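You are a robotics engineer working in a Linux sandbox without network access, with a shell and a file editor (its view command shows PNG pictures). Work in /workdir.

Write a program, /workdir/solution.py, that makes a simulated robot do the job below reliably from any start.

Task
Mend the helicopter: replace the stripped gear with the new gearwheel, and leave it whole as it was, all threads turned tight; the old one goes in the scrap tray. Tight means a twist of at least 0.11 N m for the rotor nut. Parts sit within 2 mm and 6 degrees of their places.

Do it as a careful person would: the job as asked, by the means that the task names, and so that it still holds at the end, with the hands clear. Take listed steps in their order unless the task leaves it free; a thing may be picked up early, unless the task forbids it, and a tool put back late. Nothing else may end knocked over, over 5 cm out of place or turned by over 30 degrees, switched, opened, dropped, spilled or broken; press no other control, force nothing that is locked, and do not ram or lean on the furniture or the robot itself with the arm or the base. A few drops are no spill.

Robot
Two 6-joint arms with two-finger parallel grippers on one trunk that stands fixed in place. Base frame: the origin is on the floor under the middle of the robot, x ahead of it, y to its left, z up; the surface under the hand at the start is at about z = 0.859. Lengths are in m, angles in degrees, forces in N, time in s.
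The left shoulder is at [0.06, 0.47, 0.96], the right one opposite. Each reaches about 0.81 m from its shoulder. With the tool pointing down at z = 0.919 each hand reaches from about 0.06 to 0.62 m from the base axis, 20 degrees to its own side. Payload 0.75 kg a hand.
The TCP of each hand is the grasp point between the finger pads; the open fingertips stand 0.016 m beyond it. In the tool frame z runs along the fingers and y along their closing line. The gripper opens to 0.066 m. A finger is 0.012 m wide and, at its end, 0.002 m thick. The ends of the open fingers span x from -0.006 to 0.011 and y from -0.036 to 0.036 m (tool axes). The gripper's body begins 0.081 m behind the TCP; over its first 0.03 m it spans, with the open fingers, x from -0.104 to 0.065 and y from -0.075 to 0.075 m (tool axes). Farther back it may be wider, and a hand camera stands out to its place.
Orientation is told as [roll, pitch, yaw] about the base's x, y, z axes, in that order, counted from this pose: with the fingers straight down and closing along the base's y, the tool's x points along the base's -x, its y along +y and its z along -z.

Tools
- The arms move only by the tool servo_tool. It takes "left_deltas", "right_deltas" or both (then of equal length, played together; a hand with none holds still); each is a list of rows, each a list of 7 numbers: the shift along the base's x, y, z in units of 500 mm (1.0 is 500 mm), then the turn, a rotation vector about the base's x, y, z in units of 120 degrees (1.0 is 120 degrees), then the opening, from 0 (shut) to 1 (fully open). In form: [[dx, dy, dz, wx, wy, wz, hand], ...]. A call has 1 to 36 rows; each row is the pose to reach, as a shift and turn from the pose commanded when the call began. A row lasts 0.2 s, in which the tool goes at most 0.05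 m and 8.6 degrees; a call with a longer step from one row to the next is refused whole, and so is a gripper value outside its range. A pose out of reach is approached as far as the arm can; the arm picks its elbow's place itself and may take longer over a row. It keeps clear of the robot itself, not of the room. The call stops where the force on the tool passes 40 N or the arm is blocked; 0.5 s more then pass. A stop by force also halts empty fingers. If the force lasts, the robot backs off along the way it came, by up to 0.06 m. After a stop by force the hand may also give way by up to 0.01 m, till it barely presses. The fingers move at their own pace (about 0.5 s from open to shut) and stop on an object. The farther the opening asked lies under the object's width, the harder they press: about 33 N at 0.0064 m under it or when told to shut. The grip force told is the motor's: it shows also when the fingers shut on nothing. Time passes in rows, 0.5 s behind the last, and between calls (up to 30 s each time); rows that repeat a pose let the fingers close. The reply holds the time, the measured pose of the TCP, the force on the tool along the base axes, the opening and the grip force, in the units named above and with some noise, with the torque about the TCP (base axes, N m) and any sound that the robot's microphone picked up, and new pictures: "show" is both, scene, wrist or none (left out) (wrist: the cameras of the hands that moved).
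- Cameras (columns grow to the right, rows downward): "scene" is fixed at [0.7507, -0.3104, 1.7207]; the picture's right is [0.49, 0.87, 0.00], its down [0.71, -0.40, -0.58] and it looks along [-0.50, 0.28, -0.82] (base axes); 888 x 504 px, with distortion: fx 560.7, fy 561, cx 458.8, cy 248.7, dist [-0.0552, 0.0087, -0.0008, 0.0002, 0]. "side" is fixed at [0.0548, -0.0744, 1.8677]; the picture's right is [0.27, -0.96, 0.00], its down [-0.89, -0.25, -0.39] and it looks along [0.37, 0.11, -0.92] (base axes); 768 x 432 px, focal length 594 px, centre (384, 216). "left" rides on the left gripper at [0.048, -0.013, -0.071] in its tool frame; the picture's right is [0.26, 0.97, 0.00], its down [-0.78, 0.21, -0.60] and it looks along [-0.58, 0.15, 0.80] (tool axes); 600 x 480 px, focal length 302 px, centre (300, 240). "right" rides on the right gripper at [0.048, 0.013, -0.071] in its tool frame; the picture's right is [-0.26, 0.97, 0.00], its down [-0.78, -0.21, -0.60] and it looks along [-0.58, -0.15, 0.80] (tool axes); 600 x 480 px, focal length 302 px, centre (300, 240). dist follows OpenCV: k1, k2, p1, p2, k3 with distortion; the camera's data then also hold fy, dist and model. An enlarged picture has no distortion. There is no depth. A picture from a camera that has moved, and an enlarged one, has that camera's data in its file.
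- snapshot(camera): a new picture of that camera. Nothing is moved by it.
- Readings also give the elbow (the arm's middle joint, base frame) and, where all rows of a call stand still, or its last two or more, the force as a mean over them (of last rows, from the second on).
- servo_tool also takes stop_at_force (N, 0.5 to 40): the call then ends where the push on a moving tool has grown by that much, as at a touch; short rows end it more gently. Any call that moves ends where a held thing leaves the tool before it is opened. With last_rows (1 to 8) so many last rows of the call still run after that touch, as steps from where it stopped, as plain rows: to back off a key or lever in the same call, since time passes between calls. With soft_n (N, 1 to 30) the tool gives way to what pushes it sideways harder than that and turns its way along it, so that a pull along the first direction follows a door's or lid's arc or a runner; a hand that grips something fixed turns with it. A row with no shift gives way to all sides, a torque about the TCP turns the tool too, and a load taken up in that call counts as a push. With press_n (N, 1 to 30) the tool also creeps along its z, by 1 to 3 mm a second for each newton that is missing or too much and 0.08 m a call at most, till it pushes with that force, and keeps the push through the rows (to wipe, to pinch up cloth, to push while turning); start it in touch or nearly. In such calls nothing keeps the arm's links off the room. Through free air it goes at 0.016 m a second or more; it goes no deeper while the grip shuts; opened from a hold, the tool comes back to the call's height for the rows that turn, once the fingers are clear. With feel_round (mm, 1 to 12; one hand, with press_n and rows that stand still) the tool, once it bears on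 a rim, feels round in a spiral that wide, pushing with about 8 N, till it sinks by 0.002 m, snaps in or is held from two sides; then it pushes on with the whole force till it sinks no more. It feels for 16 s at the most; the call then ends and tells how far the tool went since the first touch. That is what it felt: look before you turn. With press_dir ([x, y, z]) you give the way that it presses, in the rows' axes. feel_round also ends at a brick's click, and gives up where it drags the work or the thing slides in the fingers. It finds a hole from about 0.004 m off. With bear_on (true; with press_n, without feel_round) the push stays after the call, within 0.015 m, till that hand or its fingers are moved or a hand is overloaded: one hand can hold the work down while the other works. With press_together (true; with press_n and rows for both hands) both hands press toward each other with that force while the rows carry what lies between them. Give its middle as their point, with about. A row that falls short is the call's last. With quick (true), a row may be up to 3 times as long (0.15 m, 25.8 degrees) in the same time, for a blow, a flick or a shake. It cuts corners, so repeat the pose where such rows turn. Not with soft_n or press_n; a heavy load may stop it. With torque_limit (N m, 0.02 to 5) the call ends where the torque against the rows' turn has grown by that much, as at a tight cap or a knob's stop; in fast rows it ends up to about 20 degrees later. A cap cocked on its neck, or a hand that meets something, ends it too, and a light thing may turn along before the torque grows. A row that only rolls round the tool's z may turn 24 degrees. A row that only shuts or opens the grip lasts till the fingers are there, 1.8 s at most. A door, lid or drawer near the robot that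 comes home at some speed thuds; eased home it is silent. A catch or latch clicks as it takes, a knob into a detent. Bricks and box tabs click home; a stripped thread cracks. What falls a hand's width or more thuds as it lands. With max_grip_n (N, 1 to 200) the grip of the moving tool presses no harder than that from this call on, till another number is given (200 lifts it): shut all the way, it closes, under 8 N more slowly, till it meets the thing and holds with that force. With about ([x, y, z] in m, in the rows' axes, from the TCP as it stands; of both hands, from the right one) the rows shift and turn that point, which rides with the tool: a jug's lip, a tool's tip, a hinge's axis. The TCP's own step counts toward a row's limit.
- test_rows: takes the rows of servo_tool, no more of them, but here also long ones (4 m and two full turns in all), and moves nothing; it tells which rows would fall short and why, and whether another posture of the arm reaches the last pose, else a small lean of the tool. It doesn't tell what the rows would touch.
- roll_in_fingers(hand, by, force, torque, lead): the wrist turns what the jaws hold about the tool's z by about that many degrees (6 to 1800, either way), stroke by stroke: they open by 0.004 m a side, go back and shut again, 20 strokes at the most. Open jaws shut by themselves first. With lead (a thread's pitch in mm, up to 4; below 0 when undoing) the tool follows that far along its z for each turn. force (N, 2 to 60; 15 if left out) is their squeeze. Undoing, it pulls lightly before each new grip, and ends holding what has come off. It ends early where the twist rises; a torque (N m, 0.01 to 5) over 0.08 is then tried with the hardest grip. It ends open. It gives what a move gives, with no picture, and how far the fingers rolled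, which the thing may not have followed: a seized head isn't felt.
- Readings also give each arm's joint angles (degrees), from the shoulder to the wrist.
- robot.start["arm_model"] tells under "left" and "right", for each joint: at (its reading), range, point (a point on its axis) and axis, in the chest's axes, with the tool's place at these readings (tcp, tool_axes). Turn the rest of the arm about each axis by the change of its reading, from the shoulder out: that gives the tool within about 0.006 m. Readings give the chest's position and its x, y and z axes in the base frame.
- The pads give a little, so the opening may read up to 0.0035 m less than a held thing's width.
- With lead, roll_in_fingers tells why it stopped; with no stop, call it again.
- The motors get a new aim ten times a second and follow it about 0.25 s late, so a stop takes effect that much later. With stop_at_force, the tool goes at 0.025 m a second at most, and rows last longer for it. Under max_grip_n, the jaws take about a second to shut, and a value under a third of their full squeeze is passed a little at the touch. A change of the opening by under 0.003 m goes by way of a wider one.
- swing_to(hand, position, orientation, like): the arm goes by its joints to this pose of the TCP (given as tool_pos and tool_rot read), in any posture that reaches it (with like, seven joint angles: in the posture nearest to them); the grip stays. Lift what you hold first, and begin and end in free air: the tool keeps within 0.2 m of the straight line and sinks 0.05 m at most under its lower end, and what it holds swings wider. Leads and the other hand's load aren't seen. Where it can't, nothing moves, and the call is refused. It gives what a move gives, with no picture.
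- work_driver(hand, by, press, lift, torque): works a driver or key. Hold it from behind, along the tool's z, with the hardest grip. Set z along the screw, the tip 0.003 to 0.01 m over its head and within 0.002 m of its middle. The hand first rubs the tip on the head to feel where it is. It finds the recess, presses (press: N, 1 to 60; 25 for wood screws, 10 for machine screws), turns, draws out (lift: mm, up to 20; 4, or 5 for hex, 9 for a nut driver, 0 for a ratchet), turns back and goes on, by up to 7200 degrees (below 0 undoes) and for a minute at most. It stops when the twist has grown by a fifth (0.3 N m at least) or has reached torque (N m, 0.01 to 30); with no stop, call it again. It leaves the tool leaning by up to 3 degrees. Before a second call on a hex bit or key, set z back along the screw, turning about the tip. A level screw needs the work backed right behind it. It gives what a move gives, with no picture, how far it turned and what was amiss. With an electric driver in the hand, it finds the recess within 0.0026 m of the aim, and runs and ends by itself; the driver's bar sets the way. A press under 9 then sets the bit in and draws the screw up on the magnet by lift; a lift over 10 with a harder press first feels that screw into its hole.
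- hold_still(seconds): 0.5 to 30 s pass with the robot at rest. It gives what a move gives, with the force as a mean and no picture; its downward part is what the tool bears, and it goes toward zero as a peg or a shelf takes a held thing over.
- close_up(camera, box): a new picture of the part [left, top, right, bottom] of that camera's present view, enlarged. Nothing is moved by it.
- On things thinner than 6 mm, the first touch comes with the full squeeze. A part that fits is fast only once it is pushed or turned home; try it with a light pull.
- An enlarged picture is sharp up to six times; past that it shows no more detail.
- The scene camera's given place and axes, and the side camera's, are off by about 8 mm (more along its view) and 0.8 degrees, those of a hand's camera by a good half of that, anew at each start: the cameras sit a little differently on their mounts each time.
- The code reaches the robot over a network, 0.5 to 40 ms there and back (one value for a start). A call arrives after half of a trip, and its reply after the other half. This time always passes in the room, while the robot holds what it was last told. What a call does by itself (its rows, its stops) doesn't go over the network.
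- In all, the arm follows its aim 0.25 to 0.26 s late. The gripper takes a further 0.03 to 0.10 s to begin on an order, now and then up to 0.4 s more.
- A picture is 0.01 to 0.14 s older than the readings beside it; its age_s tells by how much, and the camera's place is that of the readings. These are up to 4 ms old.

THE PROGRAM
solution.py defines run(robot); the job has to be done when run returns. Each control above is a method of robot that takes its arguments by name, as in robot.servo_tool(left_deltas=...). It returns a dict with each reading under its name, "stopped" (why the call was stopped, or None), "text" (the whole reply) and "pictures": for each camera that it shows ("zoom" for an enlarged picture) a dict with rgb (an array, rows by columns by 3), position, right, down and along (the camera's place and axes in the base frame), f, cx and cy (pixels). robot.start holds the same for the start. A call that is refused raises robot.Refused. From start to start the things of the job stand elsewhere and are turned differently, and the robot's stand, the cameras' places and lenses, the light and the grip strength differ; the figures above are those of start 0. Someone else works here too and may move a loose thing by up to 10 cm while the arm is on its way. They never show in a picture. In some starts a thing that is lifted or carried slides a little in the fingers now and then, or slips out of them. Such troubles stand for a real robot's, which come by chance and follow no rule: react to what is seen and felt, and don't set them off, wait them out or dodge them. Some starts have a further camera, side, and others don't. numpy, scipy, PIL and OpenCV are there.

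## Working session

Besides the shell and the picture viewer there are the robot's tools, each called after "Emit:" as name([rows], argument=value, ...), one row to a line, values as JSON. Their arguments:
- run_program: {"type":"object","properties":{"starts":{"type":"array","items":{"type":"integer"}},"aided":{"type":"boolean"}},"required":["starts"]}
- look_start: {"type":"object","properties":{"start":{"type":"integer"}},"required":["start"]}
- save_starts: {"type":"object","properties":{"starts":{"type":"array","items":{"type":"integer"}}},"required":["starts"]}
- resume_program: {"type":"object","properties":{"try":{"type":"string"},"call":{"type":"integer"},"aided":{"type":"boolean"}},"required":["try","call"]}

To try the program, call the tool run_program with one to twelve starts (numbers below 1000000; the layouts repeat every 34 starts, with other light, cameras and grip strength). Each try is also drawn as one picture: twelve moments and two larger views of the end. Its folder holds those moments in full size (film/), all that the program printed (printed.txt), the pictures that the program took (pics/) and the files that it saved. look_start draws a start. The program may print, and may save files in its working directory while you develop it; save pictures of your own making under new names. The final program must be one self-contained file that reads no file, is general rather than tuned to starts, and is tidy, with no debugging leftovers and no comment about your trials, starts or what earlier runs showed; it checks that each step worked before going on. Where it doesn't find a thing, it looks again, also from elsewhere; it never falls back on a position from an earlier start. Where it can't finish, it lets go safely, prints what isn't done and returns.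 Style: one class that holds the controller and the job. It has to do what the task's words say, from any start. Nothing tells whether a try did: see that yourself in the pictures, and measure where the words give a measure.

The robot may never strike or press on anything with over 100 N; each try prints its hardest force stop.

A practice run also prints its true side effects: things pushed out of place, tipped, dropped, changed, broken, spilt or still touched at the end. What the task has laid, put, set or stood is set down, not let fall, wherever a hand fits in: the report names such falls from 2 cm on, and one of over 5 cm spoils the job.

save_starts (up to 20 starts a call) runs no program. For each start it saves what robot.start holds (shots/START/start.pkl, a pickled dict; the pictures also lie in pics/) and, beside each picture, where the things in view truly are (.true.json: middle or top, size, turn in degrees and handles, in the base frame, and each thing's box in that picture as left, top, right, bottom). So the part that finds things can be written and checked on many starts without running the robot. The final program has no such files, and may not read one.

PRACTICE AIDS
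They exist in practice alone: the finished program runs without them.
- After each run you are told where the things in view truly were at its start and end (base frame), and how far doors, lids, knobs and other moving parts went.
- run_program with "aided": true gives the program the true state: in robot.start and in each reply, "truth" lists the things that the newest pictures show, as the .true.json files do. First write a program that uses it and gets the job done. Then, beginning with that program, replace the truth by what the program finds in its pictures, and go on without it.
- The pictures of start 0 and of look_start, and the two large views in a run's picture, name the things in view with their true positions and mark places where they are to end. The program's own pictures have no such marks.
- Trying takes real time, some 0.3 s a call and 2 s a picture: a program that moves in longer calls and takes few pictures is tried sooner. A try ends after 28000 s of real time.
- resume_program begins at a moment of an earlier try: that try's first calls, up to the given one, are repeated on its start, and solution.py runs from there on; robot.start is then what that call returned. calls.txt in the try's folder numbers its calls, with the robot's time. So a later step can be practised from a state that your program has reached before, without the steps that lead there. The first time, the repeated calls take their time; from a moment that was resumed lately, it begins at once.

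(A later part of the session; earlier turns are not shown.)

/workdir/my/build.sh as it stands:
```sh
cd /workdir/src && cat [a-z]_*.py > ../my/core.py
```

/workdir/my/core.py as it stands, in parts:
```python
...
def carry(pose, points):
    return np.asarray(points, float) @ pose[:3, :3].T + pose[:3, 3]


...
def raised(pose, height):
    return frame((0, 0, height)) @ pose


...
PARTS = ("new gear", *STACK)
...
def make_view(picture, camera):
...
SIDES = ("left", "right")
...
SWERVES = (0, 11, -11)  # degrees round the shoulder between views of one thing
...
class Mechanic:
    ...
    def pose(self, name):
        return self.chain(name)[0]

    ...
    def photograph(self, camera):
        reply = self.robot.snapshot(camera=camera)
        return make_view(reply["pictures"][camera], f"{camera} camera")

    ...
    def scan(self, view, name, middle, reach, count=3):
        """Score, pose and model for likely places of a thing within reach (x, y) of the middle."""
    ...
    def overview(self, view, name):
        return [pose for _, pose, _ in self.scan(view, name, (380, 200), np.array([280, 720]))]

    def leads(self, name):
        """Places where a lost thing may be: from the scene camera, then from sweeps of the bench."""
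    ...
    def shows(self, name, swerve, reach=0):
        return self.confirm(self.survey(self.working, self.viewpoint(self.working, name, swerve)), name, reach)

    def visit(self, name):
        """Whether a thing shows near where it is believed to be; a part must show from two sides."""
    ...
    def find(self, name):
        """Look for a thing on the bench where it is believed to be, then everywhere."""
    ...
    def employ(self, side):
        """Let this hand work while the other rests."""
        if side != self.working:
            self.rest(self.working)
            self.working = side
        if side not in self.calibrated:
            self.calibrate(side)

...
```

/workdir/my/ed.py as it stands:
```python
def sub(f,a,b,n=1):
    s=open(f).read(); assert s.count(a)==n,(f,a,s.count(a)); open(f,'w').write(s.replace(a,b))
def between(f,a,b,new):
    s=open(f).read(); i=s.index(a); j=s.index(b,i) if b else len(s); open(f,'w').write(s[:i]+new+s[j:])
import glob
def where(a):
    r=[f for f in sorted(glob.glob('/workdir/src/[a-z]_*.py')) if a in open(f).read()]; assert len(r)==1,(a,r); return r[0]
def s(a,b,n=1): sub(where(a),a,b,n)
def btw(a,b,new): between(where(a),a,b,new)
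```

```bash
cd /workdir/my; python3 - <<'E'
from ed import *
btw('    def overview(','    def leads(','''    def overview(self, views, name):
        """Likely places of a thing in views from the scene camera, the best first."""
        hits = [hit for view in views for hit in self.scan(view, name, (380, 200), np.array([280, 720]))]
        return [pose for _, pose, _ in sorted(hits, key=lambda hit: -hit[0])]

''')
s('self.overview(self.photograph("scene"), name)','self.overview([self.photograph("scene")], name)')
s('''        view = self.photograph("scene")
''','''        views = [make_view(self.robot.start["pictures"]["scene"], "scene camera"), self.photograph("scene")]
''')
s('self.overview(view, name)[0]','self.overview(views, name)[0]')
btw('    def visit(','    def find(','''    def visit(self, name):
        """Whether a thing shows from two sides near where it is believed to be."""
        distances = {side: norm((self.pose(name)[:3, 3] - arm.shoulder)[:2]) for side, arm in self.arms.items()}
        if min(distances.values()) < 200 or (name == "scrap tray" and distances[self.working] > 720):
            return False
        if name in PARTS:
            self.employ(min(SIDES, key=lambda side: distances[side] - 150 * (side == self.working)))
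        return any(self.shows(name, first, reach=140)
                   and any(self.shows(name, second) for second in SWERVES if second != first) for first in SWERVES)

''')
s('''        if not all(self.shows("helicopter", swerve) for swerve in SWERVES[::-1]):
''','''        if not all(self.shows("helicopter", swerve) for swerve in SWERVES[::-2]):
''')
s('''        cells = np.argwhere(room[::3, ::3] > 10)''','''        if name == "nut":  # it is picked up again with the rotor head back on the mast
            head = self.things["rotor head"]
            obstacles = np.vstack([obstacles, carry(raised(mast, head.seat), head.bulk)])
        cells = np.argwhere(room[::3, ::3] > 10)''')
E
bash build.sh; sed -n '/STEP scrap_old/,/STEP mount new/p' ../runs/037_start230/trace.txt | cut -c1-170 | tail -38; grep -B6 -A4 MISHAP ../runs/037_start233/trace.txt | cut -c1-170
```

```text
270   see#60 helicopter in None True [0.51] [498.1 223.3 868. ] h 0.8 t 0.0 [0.497, 0.142, 0.938] -90.0 0
272   see#61 helicopter in None True [0.46, 0.46] [497.5 223.  868. ] h 1.1 t 0.0 [0.497, 0.142, 0.938] -90.0 0
274   see#62 helicopter in None True [0.49] [497.6 222.5 868. ] h 1.0 t 0.0 [0.497, 0.142, 0.938] -90.0 0
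276   see#63 scrap tray in None True [0.23, 0.63] [ 465.7 -164.5  868.1] h 0.5 t 0.0 [0.463, -0.165, 0.881] -90.0 0
276 grip ('right', 'old gear', False) (40, 20)
279   see#64 old gear in None True [0.58] [415.2  10.8 867.7] h -27.5 t 0.0 [0.411, 0.008, 0.876] -118.0 0
281   see#65 old gear in None False [0.02, 0.05, 0.13] [415.2  10.8 867.7] h -27.5 t 0.0 [0.492, 0.016, 0.876] -118.0 0
284   see#66 old gear in None True [-0.01, 0.04, 0.53] [499.3  20.3 866.8] h -28.8 t 0.0 [0.492, 0.016, 0.876] -118.0 0
286   see#67 old gear in None True [0.52] [500.3  20.9 865.9] h -28.1 t 0.0 [0.492, 0.016, 0.876] -118.0 0
286 MISHAP scrap_old_gear  the old gear was not where it had been
288   see#68 scrap tray in None True [0.63] [ 466.8 -164.3  868.5] h 0.3 t 0.0 [0.463, -0.165, 0.881] -90.0 0
288 grip ('left', 'old gear') None
288 grip ('left', 'old gear', True) None
288 grip ('right', 'old gear') None
288 grip ('right', 'old gear', True) None
293   see#69 old gear in None True [0.45, 0.46, 0.43] [497.2  21.1 866.7] h -27.4 t 0.0 [0.492, 0.016, 0.876] -118.0 0
295   see#70 old gear in None True [0.41, 0.41, 0.37] [497.1  21.1 866.7] h -27.4 t 0.0 [0.492, 0.016, 0.876] -118.0 0
296   settle 0 [-0.5 -0.7 -0.6]
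297   push miss [4.1 1.  4.8] tip [ -70.07 -234.62    7.6 ] yaw -29.6 tilt 25.6 F [7.6, -10.4, -0.1] Tz -0.05 w 0.1 g 0.1 
298 MISHAP scrap_old_gear  the old gear could not be gripped where it lay
303   see#71 scrap tray in None True [0.63] [ 466.2 -164.   868.5] h 0.4 t 0.0 [0.463, -0.165, 0.881] -90.0 0
305   see#72 old gear in None True [0.61] [449.9   0.9 866.4] h -28.6 t 0.0 [0.446, -0.003, 0.876] -119.0 0
307   see#73 old gear in None True [0.59] [450.4   1.1 866.1] h -28.6 t 0.0 [0.446, -0.003, 0.876] -119.0 0
307 grip ('right', 'old gear', False) (10, 30)
310   see#74 old gear in None True [0.57] [449.8   0.4 866.4] h -28.9 t 0.0 [0.446, -0.003, 0.876] -119.0 0
312   see#75 old gear in None True [0.36, 0.37, 0.4] [446.8   0.  869.1] h -28.7 t 0.5 [0.446, -0.003, 0.876] -119.0 0
313   settle 0 [ 0.8 -0.4 -0.1]
315   shut tip [ -53.68 -221.18   13.87] yaw 9.9 tilt 29.9 F [4.9, 6.3, -0.1] Tz -0.11 w 19.6 g 6.8 
316   push miss [-0.2 -0.2  0.8] foot [ -54.9 -221.6    9.9] h -29.7 tip [ -53.92 -221.46   22.68] yaw 9.8 tilt 29.8 F [0.9, 0.5, -4.3] Tz -0.03 w 19.6 g 6.0 
317   push miss [ 0.2 -1.4  0.5] foot [ -54.5 -222.8   30.4] h -29.9 tip [ -53.51 -222.67   43.19] yaw 9.7 tilt 29.8 F [0.5, 0.5, -4.0] Tz -0.08 w 19.6 g 7.0 
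319   see#76 old gear in right True [0.37, 0.32] [10.2  0.1 26.4] h 34.2 t 149.0 [0.446, -0.003, 0.906] -119.0 0
322   see#78 old gear in right True [0.36, 0.36] [10.   0.1 26.5] h 34.6 t 150.2 [0.463, -0.168, 1.044] -91.0 0
322   see#78 scrap tray in None True [0.73] [ 466.4 -164.   868.8] h 0.4 t 0.0 [0.463, -0.165, 0.881] -90.0 0
324   see#79 old gear in right True [0.42, 0.34] [10.1  0.2 26.4] h 34.4 t 150.1 [0.462, -0.166, 0.914] -90.0 1
324   see#79 scrap tray in None True [0.51] [ 466.9 -162.8  868.6] h 0.4 t 0.0 [0.463, -0.165, 0.881] -90.0 0
325   push miss [1.2 1.  3.4] foot [ -35.5 -384.1    5.1] h -0.5 tip [ -34.83 -383.66   17.7 ] yaw 38.6 tilt 30.6 F [0.8, 1.2, 6.4] Tz 0.01 w 19.6 g 7.1 
329   see#80 old gear in None True [0.51] [ 468.9 -162.1  873. ] h 0.6 t 0.0 [0.466, -0.164, 0.88] -90.0 0
329 STEP mount new gear t=690
357   see#84 bridge in helicopter True [0.48] [ 0.2  0.  70.2] h 0.1 t 0.0 [0.397, 0.171, 0.945] -83.0 0
358 STEP straighten  t=705
358 STEP mount swashplate t=705
358 grip ('left', 'swashplate', False) (-90, 0)
361   see#86 swashplate in None True [0.53] [478.7 469.8 868.3] h 93.5 t 0.0 [0.471, 0.468, 0.877] 4.0 0
363   see#87 swashplate in None True [0.02, 0.07, 0.42] [551.8 475.1 868.4] h 93.5 t 2.5 [0.547, 0.473, 0.877] 4.0 0
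363 MISHAP mount swashplate the swashplate does not lie as it did
363 grip ('left', 'swashplate', False) (-90, 0)
366   see#88 swashplate in None True [0.54] [553.5 474.9 868. ] h 93.8 t 1.4 [0.547, 0.473, 0.877] 4.0 0
368   see#89 swashplate in None True [0.58] [553.2 475.2 868. ] h 93.4 t 0.8 [0.547, 0.473, 0.877] 4.0 0
371   settle 2 [-0.7 -0.6  1.2]
```

```bash
cd /workdir/my; python3 dry.py 6 | tail -3 | cut -c1-300; awk 'length>120{print FILENAME": "FNR}' core.py; cat ../solution.py
```

```text
spot (left, nut, False) [ 70. 243.] -120;grip (left, rotor head, False) (-90, 0);spot (left, rotor head, False) [ -2. 351.] 180;grip (left, swashplate, False) (-90, 0);spot (left, swashplate, False) [ 70. 135.] 90;grip (left, bridge, False) (-90, 0);spot (left, bridge, False) [97. 27.] 0;grip (left,
Stopped: the nut does not take the thread. Not done: start the nut; tighten the nut; see that all parts sit right.
6 calls 632 pics 188 t 1093 cpu 36
import sys; sys.path.insert(0,'/workdir/my')
from dev import *
def run(robot): main(robot,lambda m:m.repair())
```

Emit:
run_program(starts=[238,239,240,241,242,243,244,245,246,247,248,249], aided=true)

```text
start 238: the program ran to its end; ended at 1239 s after 670 calls; force stops 0; side effects: none; picture: runs/038_start238/film.png
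truly, at the start (base frame, m): gearwheel middle [0.348, 0.279, 0.876], turned -93.0 degrees; bearing bridge middle [0.448, 0.12, 0.945], turned -90.0 degrees; swashplate middle [0.448, 0.12, 0.961], turned -90.0 degrees; rotor head middle [0.448, 0.12, 0.985], turned -90.0 degrees; rotor nut middle [0.448, 0.12, 1.006], turned -90.0 degrees; stripped gear middle [0.448, 0.12, 0.928], turned -90.0 degrees; scrap tray top [0.413, -0.265, 0.872], turned -90.0 degrees; model helicopter middle [0.448, 0.042, 0.938], turned -90.0 degrees; scrap tray middle [0.413, -0.265, 0.881], turned -90.0 degrees; nut driver middle [0.605, 0.27, 0.877], turned 180.0 degrees; speed controller board middle [0.64, 0.14, 0.882], turned -90.0 degrees
truly, at the end (base frame, m): gearwheel middle [0.441, 0.127, 0.928], turned -92.0 degrees; bearing bridge middle [0.441, 0.127, 0.945], turned -92.0 degrees; swashplate middle [0.441, 0.127, 0.961], turned -92.0 degrees; rotor head middle [0.441, 0.127, 0.985], turned -93.0 degrees; rotor nut middle [0.441, 0.128, 1.006], turned 157.0 degrees; stripped gear middle [0.413, -0.264, 0.88], turned -149.0 degrees; scrap tray top [0.413, -0.265, 0.872], turned -90.0 degrees; white battery plug middle [0.607, 0.56, 0.872], turned 179.0 degrees; white battery minus lead middle [0.609, 0.633, 0.872]; white battery plus lead middle [0.616, 0.633, 0.872]; scrap tray middle [0.413, -0.265, 0.881], turned -90.0 degrees; flight battery middle [0.608, 0.729, 0.883], turned -91.0 degrees
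truly, parts that move: pitch stick turns from 0 (shut) to 27 (open) degrees: -0 at the start, -0 to -0 on the way, -0 at the end; roll gimbal turns from 0 (shut) to 25 (open) degrees: 0 at the start, 0 to 0 on the way, 0 at the end; tape measure hook slides from 0 (shut) to 50 (open) mm: -0 at the start, -0 to -0 on the way, -0 at the end; rear left motor turns from 0 (shut) to 360 (open) degrees: -0 at the start, -0 to -0 on the way, -0 at the end; temperature dial turns from 0 (shut) to 240 (open) degrees: 0 at the start, 0 to 0 on the way, 0 at the end; throttle stick turns from -27 (shut) to 27 (open) degrees: -27 at the start, -27 to -27 on the way, -27 at the end; transmitter power switch turns from -12 (shut) to 12 (open) degrees: -12 at the start, -12 to -12 on the way, -12 at the end; soldering station switch turns from -12 (shut) to 12 (open) degrees: -12 at the start, -12 to -12 on the way, -12 at the end
The nut is tight at about 0.20 N m.
The helicopter is mended.

start 239: the program ran to its end; ended at 1178 s after 658 calls; force stops 0; side effects: none; picture: runs/038_start239/film.png
truly, at the start (base frame, m): gearwheel middle [0.45, 0.387, 0.876], turned -20.0 degrees; bearing bridge middle [0.398, 0.12, 0.945], turned -90.0 degrees; swashplate middle [0.398, 0.12, 0.961], turned -90.0 degrees; rotor head middle [0.398, 0.12, 0.985], turned -90.0 degrees; rotor nut middle [0.398, 0.12, 1.006], turned -90.0 degrees; stripped gear middle [0.398, 0.12, 0.928], turned -90.0 degrees; scrap tray top [0.363, -0.265, 0.872], turned -90.0 degrees; model helicopter middle [0.398, 0.042, 0.938], turned -90.0 degrees; scrap tray middle [0.363, -0.265, 0.881], turned -90.0 degrees; nut driver middle [0.555, 0.27, 0.877], turned 180.0 degrees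; speed controller board middle [0.59, 0.14, 0.882], turned -90.0 degrees; flight battery middle [0.615, 0.341, 0.883], turned 91.0 degrees
truly, at the end (base frame, m): gearwheel middle [0.393, 0.127, 0.928], turned -32.0 degrees; bearing bridge middle [0.394, 0.127, 0.945], turned -92.0 degrees; swashplate middle [0.394, 0.127, 0.961], turned -92.0 degrees; rotor head middle [0.394, 0.127, 0.985], turned -93.0 degrees; rotor nut middle [0.393, 0.127, 1.006], turned 86.0 degrees; stripped gear middle [0.363, -0.267, 0.88], turned -92.0 degrees; scrap tray top [0.363, -0.265, 0.872], turned -90.0 degrees; white battery plug middle [0.557, 0.56, 0.872], turned 179.0 degrees; scrap tray middle [0.363, -0.265, 0.881], turned -90.0 degrees; blue battery plug middle [0.61, 0.51, 0.872], turned 1.0 degrees; blue battery plus lead middle [0.603, 0.437, 0.872]; blue battery minus lead middle [0.611, 0.437, 0.872]
truly, parts that move: pitch stick turns from 0 (shut) to 27 (open) degrees: -0 at the start, -0 to -0 on the way, -0 at the end; roll gimbal turns from 0 (shut) to 25 (open) degrees: 0 at the start, 0 to 0 on the way, 0 at the end; throttle stick turns from -27 (shut) to 27 (open) degrees: -27 at the start, -27 to -27 on the way, -27 at the end; tape measure hook slides from 0 (shut) to 50 (open) mm: -0 at the start, -0 to -0 on the way, -0 at the end; rear left motor turns from 0 (shut) to 360 (open) degrees: -0 at the start, -0 to -0 on the way, -0 at the end; transmitter power switch turns from -12 (shut) to 12 (open) degrees: -12 at the start, -12 to -12 on the way, -12 at the end; temperature dial turns from 0 (shut) to 240 (open) degrees: 0 at the start, 0 to 0 on the way, 0 at the end; yaw gimbal turns from 0 (shut) to 25 (open) degrees: 0 at the start, 0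 to 0 on the way, 0 at the end
The nut is tight at about 0.20 N m.
The helicopter is mended.

start 240: the program ran to its end; ended at 1258 s after 689 calls; force stops 0; side effects: none; picture: runs/038_start240/film.png
truly, at the start (base frame, m): gearwheel middle [0.278, 0.238, 0.876], turned 63.0 degrees; bearing bridge middle [0.398, 0.07, 0.945], turned -90.0 degrees; swashplate middle [0.398, 0.07, 0.961], turned -90.0 degrees; rotor head middle [0.398, 0.07, 0.985], turned -90.0 degrees; rotor nut middle [0.398, 0.07, 1.006], turned -90.0 degrees; stripped gear middle [0.398, 0.07, 0.928], turned -90.0 degrees; scrap tray top [0.363, -0.315, 0.872], turned -90.0 degrees; model helicopter middle [0.398, -0.008, 0.938], turned -90.0 degrees; nut driver middle [0.555, 0.22, 0.877], turned 180.0 degrees; brass wool ball middle [0.57, -0.09, 0.888], turned -90.0 degrees; scrap tray middle [0.363, -0.315, 0.881], turned -90.0 degrees; speed controller board middle [0.59, 0.09, 0.882], turned -90.0 degrees; flight battery middle [0.615, 0.291, 0.883], turned 91.0 degrees; soldering iron stand middle [0.635, -0.09, 0.889], turned -90.0 degrees; solder reel middle [0.65, -0.005, 0.88], turned -90.0 degrees; soldering iron middle [0.649, -0.09, 0.907], turned -90.0 degrees
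truly, at the end (base frame, m): gearwheel middle [0.388, 0.078, 0.928], turned 84.0 degrees; bearing bridge middle [0.388, 0.078, 0.945], turned -96.0 degrees; swashplate middle [0.388, 0.078, 0.961], turned -97.0 degrees; rotor head middle [0.388, 0.078, 0.985], turned -98.0 degrees; rotor nut middle [0.388, 0.078, 1.006], turned 125.0 degrees; stripped gear middle [0.368, -0.315, 0.88], turned -87.0 degrees; scrap tray top [0.363, -0.315, 0.872], turned -90.0 degrees; white battery minus lead middle [0.559, 0.583, 0.872]; scrap tray middle [0.363, -0.315, 0.881], turned -90.0 degrees; white battery plus lead middle [0.566, 0.583, 0.872]; white battery plug middle [0.557, 0.509, 0.872], turned 179.0 degrees; orange battery plug middle [0.631, 0.55, 0.872], turned -178.0 degrees; blue battery plug middle [0.61, 0.46, 0.872], turned 1.0 degrees
truly, parts that move: pitch stick turns from 0 (shut) to 27 (open) degrees: -0 at the start, -0 to -0 on the way, -0 at the end; roll gimbal turns from 0 (shut) to 25 (open) degrees: 0 at the start, 0 to 0 on the way, 0 at the end; tape measure hook slides from 0 (shut) to 50 (open) mm: -0 at the start, -0 to -0 on the way, -0 at the end; drone battery socket turns from 0 (shut) to 25 (open) degrees: -0 at the start, -0 to -0 on the way, -0 at the end; rear left motor turns from 0 (shut) to 360 (open) degrees: -0 at the start, -0 to -0 on the way, -0 at the end; temperature dial turns from 0 (shut) to 240 (open) degrees: 0 at the start, 0 to 0 on the way, 0 at the end; throttle stick turns from -27 (shut) to 27 (open) degrees: -27 at the start, -27 to -27 on the way, -27 at the end; transmitter power switch turns from -12 (shut) to 12 (open) degrees: -12 at the start, -12 to -12 on the way, -12 at the end
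Trying again: the bridge does not lie as it did.
The nut is tight at about 0.19 N m.
The helicopter is mended.

start 241: the program ran to its end; ended at 1294 s after 691 calls; force stops 0; side effects: heli body was pushed out of place; picture: runs/038_start241/film.png
truly, at the start (base frame, m): gearwheel middle [0.318, 0.236, 0.876], turned 133.0 degrees; bearing bridge middle [0.448, 0.12, 0.945], turned -90.0 degrees; swashplate middle [0.448, 0.12, 0.961], turned -90.0 degrees; rotor head middle [0.448, 0.12, 0.985], turned -90.0 degrees; rotor nut middle [0.448, 0.12, 1.006], turned -90.0 degrees; stripped gear middle [0.448, 0.12, 0.928], turned -90.0 degrees; scrap tray top [0.413, -0.265, 0.872], turned -90.0 degrees; model helicopter middle [0.448, 0.042, 0.938], turned -90.0 degrees; scrap tray middle [0.413, -0.265, 0.881], turned -90.0 degrees; nut driver middle [0.605, 0.27, 0.877], turned 180.0 degrees; speed controller board middle [0.64, 0.14, 0.882], turned -90.0 degrees
truly, at the end (base frame, m): gearwheel middle [0.389, 0.123, 0.928], turned 80.0 degrees; bearing bridge middle [0.389, 0.123, 0.945], turned -99.0 degrees; swashplate middle [0.389, 0.123, 0.961], turned -100.0 degrees; rotor head middle [0.389, 0.123, 0.985], turned -100.0 degrees; rotor nut middle [0.389, 0.123, 1.006], turned 86.0 degrees; stripped gear middle [0.417, -0.264, 0.88], turned -34.0 degrees; scrap tray top [0.413, -0.265, 0.872], turned -90.0 degrees; white battery plug middle [0.607, 0.56, 0.872], turned 179.0 degrees; white battery minus lead middle [0.609, 0.633, 0.872]; white battery plus lead middle [0.616, 0.633, 0.872]; scrap tray middle [0.413, -0.265, 0.881], turned -90.0 degrees; flight battery middle [0.608, 0.729, 0.883], turned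 -91.0 degrees
truly, parts that move: pitch stick turns from 0 (shut) to 27 (open) degrees: -0 at the start, -0 to -0 on the way, -0 at the end; roll gimbal turns from 0 (shut) to 25 (open) degrees: 0 at the start, 0 to 0 on the way, 0 at the end; tape measure hook slides from 0 (shut) to 50 (open) mm: -0 at the start, -0 to -0 on the way, -0 at the end; rear left motor turns from 0 (shut) to 360 (open) degrees: -0 at the start, -0 to -0 on the way, -0 at the end; temperature dial turns from 0 (shut) to 240 (open) degrees: 0 at the start, 0 to 0 on the way, 0 at the end; soldering station switch turns from -12 (shut) to 12 (open) degrees: -12 at the start, -12 to -12 on the way, -12 at the end; transmitter power switch turns from -12 (shut) to 12 (open) degrees: -12 at the start, -12 to -12 on the way, -12 at the end; throttle stick turns from -27 (shut) to 27 (open) degrees: -27 at the start, -27 to -27 on the way, -27 at the end
Trying again: the old gear slipped out of the fingers.
Trying again: the helicopter was not where it had been.
The nut is tight at about 0.21 N m.
The helicopter is mended.

start 242: the program ran to its end; ended at 1290 s after 683 calls; force stops 0; side effects: none; picture: runs/038_start242/film.png
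truly, at the start (base frame, m): gearwheel middle [0.36, 0.47, 0.876], turned 41.0 degrees; bearing bridge middle [0.448, 0.27, 0.945], turned -90.0 degrees; swashplate middle [0.448, 0.27, 0.961], turned -90.0 degrees; rotor head middle [0.448, 0.27, 0.985], turned -90.0 degrees; rotor nut middle [0.448, 0.27, 1.006], turned -90.0 degrees; stripped gear middle [0.448, 0.27, 0.928], turned -90.0 degrees; scrap tray top [0.413, -0.115, 0.872], turned -90.0 degrees; model helicopter middle [0.448, 0.192, 0.938], turned -90.0 degrees; nut driver middle [0.605, 0.42, 0.877], turned 180.0 degrees; flight battery middle [0.665, 0.491, 0.883], turned 91.0 degrees; speed controller board middle [0.64, 0.29, 0.882], turned -90.0 degrees; blue battery plus lead middle [0.653, 0.587, 0.872]; blue battery minus lead middle [0.661, 0.587, 0.872]; white battery plug middle [0.607, 0.71, 0.872], turned 179.0 degrees
truly, at the end (base frame, m): gearwheel middle [0.439, 0.271, 0.928], turned 25.0 degrees; bearing bridge middle [0.438, 0.272, 0.945], turned -94.0 degrees; swashplate middle [0.439, 0.271, 0.961], turned -95.0 degrees; rotor head middle [0.439, 0.271, 0.985], turned -95.0 degrees; rotor nut middle [0.438, 0.271, 1.006], turned 60.0 degrees; stripped gear middle [0.415, -0.122, 0.88], turned -88.0 degrees; scrap tray top [0.413, -0.115, 0.872], turned -90.0 degrees; model helicopter middle [0.432, 0.194, 0.938], turned -94.0 degrees; nut driver middle [0.605, 0.42, 0.877], turned 180.0 degrees; white battery plug middle [0.607, 0.71, 0.872], turned 179.0 degrees
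truly, parts that move: pitch stick turns from 0 (shut) to 27 (open) degrees: -0 at the start, -0 to -0 on the way, -0 at the end; tape measure hook slides from 0 (shut) to 50 (open) mm: -0 at the start, -0 to -0 on the way, -0 at the end; temperature dial turns from 0 (shut) to 240 (open) degrees: 0 at the start, 0 to 0 on the way, 0 at the end; soldering station switch turns from -12 (shut) to 12 (open) degrees: -12 at the start, -12 to -12 on the way, -12 at the end; roll gimbal turns from 0 (shut) to 25 (open) degrees: 0 at the start, 0 to 0 on the way, 0 at the end; transmitter power switch turns from -12 (shut) to 12 (open) degrees: -12 at the start, -12 to -12 on the way, -12 at the end; fume fan switch turns from -12 (shut) to 12 (open) degrees: -12 at the start, -12 to -12 on the way, -12 at the end; fan rotor turns from 0 (shut) to 360 (open) degrees: 0 at the start, 0 to 0 on the way, 0 at the end
The nut is tight at about 0.27 N m.
The helicopter is mended.

start 243: the program ran to its end; ended at 1139 s after 635 calls; force stops 0; side effects: none; picture: runs/038_start243/film.png
truly, at the start (base frame, m): gearwheel middle [0.441, 0.499, 0.876], turned -55.0 degrees; bearing bridge middle [0.448, 0.27, 0.945], turned -90.0 degrees; swashplate middle [0.448, 0.27, 0.961], turned -90.0 degrees; rotor head middle [0.448, 0.27, 0.985], turned -90.0 degrees; rotor nut middle [0.448, 0.27, 1.006], turned -90.0 degrees; stripped gear middle [0.448, 0.27, 0.928], turned -90.0 degrees; scrap tray top [0.413, -0.115, 0.872], turned -90.0 degrees; model helicopter middle [0.448, 0.192, 0.938], turned -90.0 degrees
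truly, at the end (base frame, m): gearwheel middle [0.436, 0.27, 0.928], turned -95.0 degrees; bearing bridge middle [0.436, 0.27, 0.945], turned -95.0 degrees; swashplate middle [0.436, 0.27, 0.961], turned -95.0 degrees; rotor head middle [0.436, 0.27, 0.985], turned -95.0 degrees; rotor nut middle [0.436, 0.27, 1.006], turned 105.0 degrees; stripped gear middle [0.412, -0.113, 0.88], turned -90.0 degrees; scrap tray top [0.413, -0.115, 0.872], turned -90.0 degrees; model helicopter middle [0.43, 0.193, 0.938], turned -95.0 degrees; nut driver middle [0.605, 0.42, 0.877], turned 180.0 degrees; white battery plug middle [0.607, 0.71, 0.872], turned 179.0 degrees; blue battery plus lead middle [0.653, 0.587, 0.872]
truly, parts that move: pitch stick turns from 0 (shut) to 27 (open) degrees: -0 at the start, -0 to -0 on the way, -0 at the end; tape measure hook slides from 0 (shut) to 50 (open) mm: -0 at the start, -0 to -0 on the way, -0 at the end; throttle stick turns from -27 (shut) to 27 (open) degrees: -27 at the start, -27 to -27 on the way, -27 at the end; temperature dial turns from 0 (shut) to 240 (open) degrees: 0 at the start, 0 to 0 on the way, 0 at the end; roll gimbal turns from 0 (shut) to 25 (open) degrees: 0 at the start, 0 to 0 on the way, 0 at the end; transmitter power switch turns from -12 (shut) to 12 (open) degrees: -12 at the start, -12 to -12 on the way, -12 at the end; charge button slides from 0 (shut) to 2 (open) mm: -0 at the start, -0 to -0 on the way, -0 at the end; store button slides from 0 (shut) to 2 (open) mm: -0 at the start, -0 to -0 on the way, -0 at the end
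The nut is tight at about 0.21 N m.
The helicopter is mended.

start 244: the program ran to its end; ended at 1219 s after 666 calls; force stops 0; side effects: none; picture: runs/038_start244/film.png
truly, at the start (base frame, m): gearwheel middle [0.282, 0.431, 0.876], turned 80.0 degrees; bearing bridge middle [0.398, 0.22, 0.945], turned -90.0 degrees; swashplate middle [0.398, 0.22, 0.961], turned -90.0 degrees; rotor head middle [0.398, 0.22, 0.985], turned -90.0 degrees; rotor nut middle [0.398, 0.22, 1.006], turned -90.0 degrees; stripped gear middle [0.398, 0.22, 0.928], turned -90.0 degrees; scrap tray top [0.363, -0.165, 0.872], turned -90.0 degrees; model helicopter middle [0.398, 0.142, 0.938], turned -90.0 degrees; nut driver middle [0.555, 0.37, 0.877], turned 180.0 degrees; flight battery middle [0.615, 0.441, 0.883], turned 91.0 degrees; blue battery plus lead middle [0.603, 0.537, 0.872]; blue battery minus lead middle [0.611, 0.537, 0.872]; white battery plug middle [0.557, 0.66, 0.872], turned 179.0 degrees; blue battery plug middle [0.61, 0.61, 0.872], turned 1.0 degrees; scrap tray middle [0.363, -0.165, 0.881], turned -90.0 degrees; speed controller board middle [0.59, 0.24, 0.882], turned -90.0 degrees
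truly, at the end (base frame, m): gearwheel middle [0.391, 0.224, 0.928], turned 27.0 degrees; bearing bridge middle [0.39, 0.224, 0.945], turned -93.0 degrees; swashplate middle [0.39, 0.223, 0.961], turned -93.0 degrees; rotor head middle [0.39, 0.223, 0.985], turned -93.0 degrees; rotor nut middle [0.39, 0.223, 1.006], turned 100.0 degrees; stripped gear middle [0.364, -0.163, 0.88], turned -89.0 degrees; scrap tray top [0.363, -0.165, 0.872], turned -90.0 degrees; white battery plug middle [0.557, 0.66, 0.872], turned 179.0 degrees; blue battery plus lead middle [0.603, 0.537, 0.872]; nut driver middle [0.555, 0.37, 0.877], turned 180.0 degrees; blue battery plug middle [0.61, 0.61, 0.872], turned 1.0 degrees; blue battery minus lead middle [0.611, 0.537, 0.872]; flight battery middle [0.615, 0.441, 0.883], turned 91.0 degrees; model helicopter middle [0.387, 0.146, 0.938], turned -93.0 degrees; orange battery plug middle [0.631, 0.7, 0.872], turned -178.0 degrees; flight battery middle [0.558, 0.829, 0.883], turned -91.0 degrees
truly, parts that move: throttle stick turns from -27 (shut) to 27 (open) degrees: -27 at the start, -27 to -27 on the way, -27 at the end; pitch stick turns from 0 (shut) to 27 (open) degrees: -0 at the start, -0 to -0 on the way, -0 at the end; tape measure hook slides from 0 (shut) to 50 (open) mm: -0 at the start, -0 to -0 on the way, -0 at the end; temperature dial turns from 0 (shut) to 240 (open) degrees: 0 at the start, 0 to 0 on the way, 0 at the end; transmitter power switch turns from -12 (shut) to 12 (open) degrees: -12 at the start, -12 to -12 on the way, -12 at the end; roll gimbal turns from 0 (shut) to 25 (open) degrees: 0 at the start, 0 to 0 on the way, 0 at the end; charge current dial turns from 0 (shut) to 240 (open) degrees: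 0 at the start, 0 to 0 on the way, 0 at the end; stop button slides from 0 (shut) to 2 (open) mm: -0 at the start, -0 to -0 on the way, -0 at the end
The nut is tight at about 0.20 N m.
The helicopter is mended.

start 245: the program ran to its end; ended at 1513 s after 771 calls; force stops 0; side effects: none; picture: runs/038_start245/film.png
truly, at the start (base frame, m): gearwheel middle [0.333, 0.234, 0.876], turned 158.0 degrees; bearing bridge middle [0.448, 0.12, 0.945], turned -90.0 degrees; swashplate middle [0.448, 0.12, 0.961], turned -90.0 degrees; rotor head middle [0.448, 0.12, 0.985], turned -90.0 degrees; rotor nut middle [0.448, 0.12, 1.006], turned -90.0 degrees; stripped gear middle [0.448, 0.12, 0.928], turned -90.0 degrees; scrap tray top [0.413, -0.265, 0.872], turned -90.0 degrees; model helicopter middle [0.448, 0.042, 0.938], turned -90.0 degrees; scrap tray middle [0.413, -0.265, 0.881], turned -90.0 degrees; nut driver middle [0.605, 0.27, 0.877], turned 180.0 degrees; speed controller board middle [0.64, 0.14, 0.882], turned -90.0 degrees
truly, at the end (base frame, m): gearwheel middle [0.443, 0.127, 0.928], turned 149.0 degrees; bearing bridge middle [0.443, 0.127, 0.945], turned -91.0 degrees; swashplate middle [0.443, 0.127, 0.961], turned -91.0 degrees; rotor head middle [0.443, 0.127, 0.985], turned -91.0 degrees; rotor nut middle [0.443, 0.127, 1.006], turned 77.0 degrees; stripped gear middle [0.411, -0.267, 0.88], turned -151.0 degrees; scrap tray top [0.413, -0.265, 0.872], turned -90.0 degrees; white battery plug middle [0.607, 0.56, 0.872], turned 179.0 degrees; white battery minus lead middle [0.609, 0.633, 0.872]; white battery plus lead middle [0.616, 0.633, 0.872]; scrap tray middle [0.413, -0.265, 0.881], turned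 -90.0 degrees; flight battery middle [0.608, 0.729, 0.883], turned -91.0 degrees
truly, parts that move: pitch stick turns from 0 (shut) to 27 (open) degrees: -0 at the start, -0 to -0 on the way, -0 at the end; roll gimbal turns from 0 (shut) to 25 (open) degrees: 0 at the start, 0 to 0 on the way, 0 at the end; tape measure hook slides from 0 (shut) to 50 (open) mm: -0 at the start, -0 to -0 on the way, -0 at the end; rear left motor turns from 0 (shut) to 360 (open) degrees: -0 at the start, -0 to -0 on the way, -0 at the end; throttle stick turns from -27 (shut) to 27 (open) degrees: -27 at the start, -27 to -27 on the way, -27 at the end; temperature dial turns from 0 (shut) to 240 (open) degrees: 0 at the start, 0 to 0 on the way, 0 at the end; transmitter power switch turns from -12 (shut) to 12 (open) degrees: -12 at the start, -12 to -12 on the way, -12 at the end; soldering station switch turns from -12 (shut) to 12 (open) degrees: -12 at the start, -12 to -12 on the way, -12 at the end
The nut is tight at about 0.20 N m.
The helicopter is mended.

start 246: the program ran to its end; ended at 1282 s after 712 calls; force stops 0; side effects: none; picture: runs/038_start246/film.png
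truly, at the start (base frame, m): gearwheel middle [0.371, 0.293, 0.876], turned -142.0 degrees; bearing bridge middle [0.398, 0.07, 0.945], turned -90.0 degrees; swashplate middle [0.398, 0.07, 0.961], turned -90.0 degrees; rotor head middle [0.398, 0.07, 0.985], turned -90.0 degrees; rotor nut middle [0.398, 0.07, 1.006], turned -90.0 degrees; stripped gear middle [0.398, 0.07, 0.928], turned -90.0 degrees; scrap tray top [0.363, -0.315, 0.872], turned -90.0 degrees; model helicopter middle [0.398, -0.008, 0.938], turned -90.0 degrees; scrap tray middle [0.363, -0.315, 0.881], turned -90.0 degrees; nut driver middle [0.555, 0.22, 0.877], turned 180.0 degrees; brass wool ball middle [0.57, -0.09, 0.888], turned -90.0 degrees; speed controller board middle [0.59, 0.09, 0.882], turned -90.0 degrees; flight battery middle [0.615, 0.291, 0.883], turned 91.0 degrees
truly, at the end (base frame, m): gearwheel middle [0.393, 0.079, 0.928], turned -157.0 degrees; bearing bridge middle [0.392, 0.079, 0.945], turned -97.0 degrees; swashplate middle [0.392, 0.079, 0.961], turned -97.0 degrees; rotor head middle [0.392, 0.079, 0.985], turned -97.0 degrees; rotor nut middle [0.392, 0.079, 1.006], turned 127.0 degrees; stripped gear middle [0.361, -0.314, 0.88], turned -150.0 degrees; scrap tray top [0.363, -0.315, 0.872], turned -90.0 degrees; white battery plug middle [0.557, 0.51, 0.872], turned 179.0 degrees; scrap tray middle [0.363, -0.315, 0.881], turned -90.0 degrees
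truly, parts that move: pitch stick turns from 0 (shut) to 27 (open) degrees: -0 at the start, -0 to -0 on the way, -0 at the end; soldering station switch turns from -12 (shut) to 12 (open) degrees: -12 at the start, -12 to -12 on the way, -12 at the end; throttle stick turns from -27 (shut) to 27 (open) degrees: -27 at the start, -27 to -27 on the way, -27 at the end; tape measure hook slides from 0 (shut) to 50 (open) mm: -0 at the start, -0 to -0 on the way, -0 at the end; drone battery socket turns from 0 (shut) to 25 (open) degrees: -0 at the start, -0 to -0 on the way, -0 at the end; rear left motor turns from 0 (shut) to 360 (open) degrees: -0 at the start, -0 to -0 on the way, -0 at the end; temperature dial turns from 0 (shut) to 240 (open) degrees: 0 at the start, 0 to 0 on the way, 0 at the end; transmitter power switch turns from -12 (shut) to 12 (open) degrees: -12 at the start, -12 to -12 on the way, -12 at the end
Trying again: the swashplate slipped out of the fingers.
The nut is tight at about 0.17 N m.
The helicopter is mended.

start 247: the program ran to its end; ended at 1275 s after 707 calls; force stops 0; side effects: none; picture: runs/038_start247/film.png
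truly, at the start (base frame, m): gearwheel middle [0.431, 0.344, 0.876], turned 110.0 degrees; bearing bridge middle [0.398, 0.07, 0.945], turned -90.0 degrees; swashplate middle [0.398, 0.07, 0.961], turned -90.0 degrees; rotor head middle [0.398, 0.07, 0.985], turned -90.0 degrees; rotor nut middle [0.398, 0.07, 1.006], turned -90.0 degrees; stripped gear middle [0.398, 0.07, 0.928], turned -90.0 degrees; scrap tray top [0.363, -0.315, 0.872], turned -90.0 degrees; model helicopter middle [0.398, -0.008, 0.938], turned -90.0 degrees; nut driver middle [0.555, 0.22, 0.877], turned 180.0 degrees; scrap tray middle [0.363, -0.315, 0.881], turned -90.0 degrees; brass wool ball middle [0.57, -0.09, 0.888], turned -90.0 degrees; speed controller board middle [0.59, 0.09, 0.882], turned -90.0 degrees; flight battery middle [0.615, 0.291, 0.883], turned 91.0 degrees
truly, at the end (base frame, m): gearwheel middle [0.393, 0.077, 0.928], turned 84.0 degrees; bearing bridge middle [0.393, 0.077, 0.945], turned -96.0 degrees; swashplate middle [0.393, 0.078, 0.961], turned -97.0 degrees; rotor head middle [0.393, 0.077, 0.985], turned -97.0 degrees; rotor nut middle [0.393, 0.078, 1.006], turned 63.0 degrees; stripped gear middle [0.365, -0.315, 0.88], turned -150.0 degrees; scrap tray top [0.363, -0.315, 0.872], turned -90.0 degrees; white battery minus lead middle [0.559, 0.583, 0.872]; white battery plug middle [0.557, 0.51, 0.872], turned 179.0 degrees; white battery plus lead middle [0.566, 0.583, 0.872]; flight battery middle [0.558, 0.679, 0.883], turned -91.0 degrees; scrap tray middle [0.363, -0.315, 0.881], turned -90.0 degrees; tape measure hook middle [0.517, 0.834, 0.881], slid to -0.0 (shut 0.0, open 0.05); orange battery minus lead middle [0.629, 0.623, 0.872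]; orange battery plug middle [0.631, 0.55, 0.872], turned -178.0 degrees; blue battery plug middle [0.61, 0.46, 0.872], turned 1.0 degrees
truly, parts that move: tape measure hook slides from 0 (shut) to 50 (open) mm: -0 at the start, -0 to -0 on the way, -0 at the end; pitch stick turns from 0 (shut) to 27 (open) degrees: -0 at the start, -0 to -0 on the way, -0 at the end; roll gimbal turns from 0 (shut) to 25 (open) degrees: 0 at the start, 0 to 0 on the way, 0 at the end; drone battery socket turns from 0 (shut) to 25 (open) degrees: -0 at the start, -0 to -0 on the way, -0 at the end; rear left motor turns from 0 (shut) to 360 (open) degrees: -0 at the start, -0 to -0 on the way, -0 at the end; throttle stick turns from -27 (shut) to 27 (open) degrees: -27 at the start, -27 to -27 on the way, -27 at the end; soldering station switch turns from -12 (shut) to 12 (open) degrees: -12 at the start, -12 to -12 on the way, -12 at the end; temperature dial turns from 0 (shut) to 240 (open) degrees: 0 at the start, 0 to 0 on the way, 0 at the end
Trying again: the fingers reach below the swashplate.
The nut is tight at about 0.23 N m.
The helicopter is mended.

start 248: the program ran to its end; ended at 1269 s after 702 calls; force stops 0; side effects: none; picture: runs/038_start248/film.png
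truly, at the start (base frame, m): gearwheel middle [0.322, 0.199, 0.876], turned 179.0 degrees; bearing bridge middle [0.448, 0.12, 0.945], turned -90.0 degrees; swashplate middle [0.448, 0.12, 0.961], turned -90.0 degrees; rotor head middle [0.448, 0.12, 0.985], turned -90.0 degrees; rotor nut middle [0.448, 0.12, 1.006], turned -90.0 degrees; stripped gear middle [0.448, 0.12, 0.928], turned -90.0 degrees; scrap tray top [0.413, -0.265, 0.872], turned -90.0 degrees; model helicopter middle [0.448, 0.042, 0.938], turned -90.0 degrees; scrap tray middle [0.413, -0.265, 0.881], turned -90.0 degrees; nut driver middle [0.605, 0.27, 0.877], turned 180.0 degrees; speed controller board middle [0.64, 0.14, 0.882], turned -90.0 degrees
truly, at the end (base frame, m): gearwheel middle [0.447, 0.119, 0.928], turned 148.0 degrees; bearing bridge middle [0.447, 0.119, 0.945], turned -91.0 degrees; swashplate middle [0.447, 0.119, 0.961], turned -92.0 degrees; rotor head middle [0.447, 0.119, 0.985], turned -92.0 degrees; rotor nut middle [0.447, 0.119, 1.006], turned 135.0 degrees; stripped gear middle [0.414, -0.263, 0.88], turned -148.0 degrees; scrap tray top [0.413, -0.265, 0.872], turned -90.0 degrees; white battery plug middle [0.607, 0.56, 0.872], turned 179.0 degrees; white battery minus lead middle [0.609, 0.633, 0.872]; white battery plus lead middle [0.616, 0.633, 0.872]; flight battery middle [0.608, 0.729, 0.883], turned -91.0 degrees; scrap tray middle [0.413, -0.265, 0.881], turned -90.0 degrees
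truly, parts that move: pitch stick turns from 0 (shut) to 27 (open) degrees: -0 at the start, -0 to -0 on the way, -0 at the end; roll gimbal turns from 0 (shut) to 25 (open) degrees: 0 at the start, 0 to 0 on the way, 0 at the end; tape measure hook slides from 0 (shut) to 50 (open) mm: -0 at the start, -0 to -0 on the way, -0 at the end; rear left motor turns from 0 (shut) to 360 (open) degrees: -0 at the start, -0 to -0 on the way, -0 at the end; temperature dial turns from 0 (shut) to 240 (open) degrees: 0 at the start, 0 to 0 on the way, 0 at the end; throttle stick turns from -27 (shut) to 27 (open) degrees: -27 at the start, -27 to -27 on the way, -27 at the end; transmitter power switch turns from -12 (shut) to 12 (open) degrees: -12 at the start, -12 to -12 on the way, -12 at the end; soldering station switch turns from -12 (shut) to 12 (open) degrees: -12 at the start, -12 to -12 on the way, -12 at the end
Trying again: the bridge slipped out of the fingers.
The nut is tight at about 0.22 N m.
The helicopter is mended.

start 249: the program ran to its end; ended at 1251 s after 688 calls; force stops 0; side effects: none; picture: runs/038_start249/film.png
truly, at the start (base frame, m): gearwheel middle [0.333, 0.252, 0.876], turned 39.0 degrees; bearing bridge middle [0.448, 0.12, 0.945], turned -90.0 degrees; swashplate middle [0.448, 0.12, 0.961], turned -90.0 degrees; rotor head middle [0.448, 0.12, 0.985], turned -90.0 degrees; rotor nut middle [0.448, 0.12, 1.006], turned -90.0 degrees; stripped gear middle [0.448, 0.12, 0.928], turned -90.0 degrees; scrap tray top [0.413, -0.265, 0.872], turned -90.0 degrees; model helicopter middle [0.448, 0.042, 0.938], turned -90.0 degrees; scrap tray middle [0.413, -0.265, 0.881], turned -90.0 degrees; brass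 wool ball middle [0.62, -0.04, 0.888], turned -90.0 degrees; nut driver middle [0.605, 0.27, 0.877], turned 180.0 degrees
truly, at the end (base frame, m): gearwheel middle [0.444, 0.122, 0.928], turned 23.0 degrees; bearing bridge middle [0.444, 0.122, 0.945], turned -96.0 degrees; swashplate middle [0.444, 0.122, 0.961], turned -97.0 degrees; rotor head middle [0.444, 0.122, 0.985], turned -96.0 degrees; rotor nut middle [0.444, 0.122, 1.006], turned 135.0 degrees; stripped gear middle [0.415, -0.269, 0.88], turned -149.0 degrees; scrap tray top [0.413, -0.265, 0.872], turned -90.0 degrees; white battery plug middle [0.607, 0.56, 0.872], turned 179.0 degrees; white battery minus lead middle [0.609, 0.633, 0.872]; white battery plus lead middle [0.616, 0.633, 0.872]; scrap tray middle [0.413, -0.265, 0.881], turned -90.0 degrees
truly, parts that move: pitch stick turns from 0 (shut) to 27 (open) degrees: -0 at the start, -0 to -0 on the way, -0 at the end; roll gimbal turns from 0 (shut) to 25 (open) degrees: 0 at the start, 0 to 0 on the way, 0 at the end; tape measure hook slides from 0 (shut) to 50 (open) mm: -0 at the start, -0 to -0 on the way, -0 at the end; rear left motor turns from 0 (shut) to 360 (open) degrees: -0 at the start, -0 to -0 on the way, -0 at the end; temperature dial turns from 0 (shut) to 240 (open) degrees: 0 at the start, 0 to 0 on the way, 0 at the end; throttle stick turns from -27 (shut) to 27 (open) degrees: -27 at the start, -27 to -27 on the way, -27 at the end; transmitter power switch turns from -12 (shut) to 12 (open) degrees: -12 at the start, -12 to -12 on the way, -12 at the end; yaw gimbal turns from 0 (shut) to 25 (open) degrees: 0 at the start, 0 to 0 on the way, 0 at the end
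The nut is tight at about 0.19 N m.
The helicopter is mended.
```

```bash
cd /workdir; ls; ls src my runs | head -120; wc -l src/*.py my/core.py; cat solution.py
```

```text
my
pics
runs
shots
solution.py
src
start0
my:
F1.pkl
G0.pkl
G1.pkl
__pycache__
ba.py
ba0.py
baretest.py
base.py
boss.py
boss2.py
build.sh
calls.py
coltest.py
core.py
core_v3.py
core_v4.py
dev.py
dims.py
drift.py
dry.py
e1.py
e2.py
ed.py
fing0.py
flip.py
kin.py
linktest.py
m.png
m1.png
m2.png
model0.py
mont.py
mstat.py
ortho.py
plot.py
pm.py
pv.py
reach.py
rp.py
sab.py
sag.npy
sagfit.py
scantest.py
shove.py
src_v1
src_v2
src_v3
src_v4
stiff.py
t1.py
t2.py
t3.py
t4.py
t5.py
t6.py
tips.py
top.py
vis.py

runs:
003_start0
004_start0
005_start0
005_start1
006_start0
007_start0
007_start6
008_start0
009_start0
010_start0
011_start0
012_start0
013_start0
014_start0
014_start19
014_start2
014_start31
014_start32
014_start5
015_start19
016_start0
016_start19
016_start32
017_start0
018_start0
018_start19
018_start32
019_start19
019_start4
020_start0
020_start19
020_start31
020_start5
021_start101
021_start102
021_start103
021_start104
021_start105
021_start106
021_start107
021_start108
021_start109
021_start110
021_start111
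021_start112
022_start0
022_start101
022_start105
022_start109
022_start110
022_start111
023_start2
023_start23
024_start2
024_start23
024_start9
025_start2
025_start23
026_start200
   173 src/a_geometry.py
    91 src/b_shapes.py
   144 src/c_models.py
    73 src/d_pictures.py
   310 src/e_class.py
   232 src/f_finding.py
   193 src/g_moving.py
   366 src/h_handling.py
   293 src/i_job.py
  1875 my/core.py
  3750 total
import sys; sys.path.insert(0,'/workdir/my')
from dev import *
def run(robot): main(robot,lambda m:m.repair())
```

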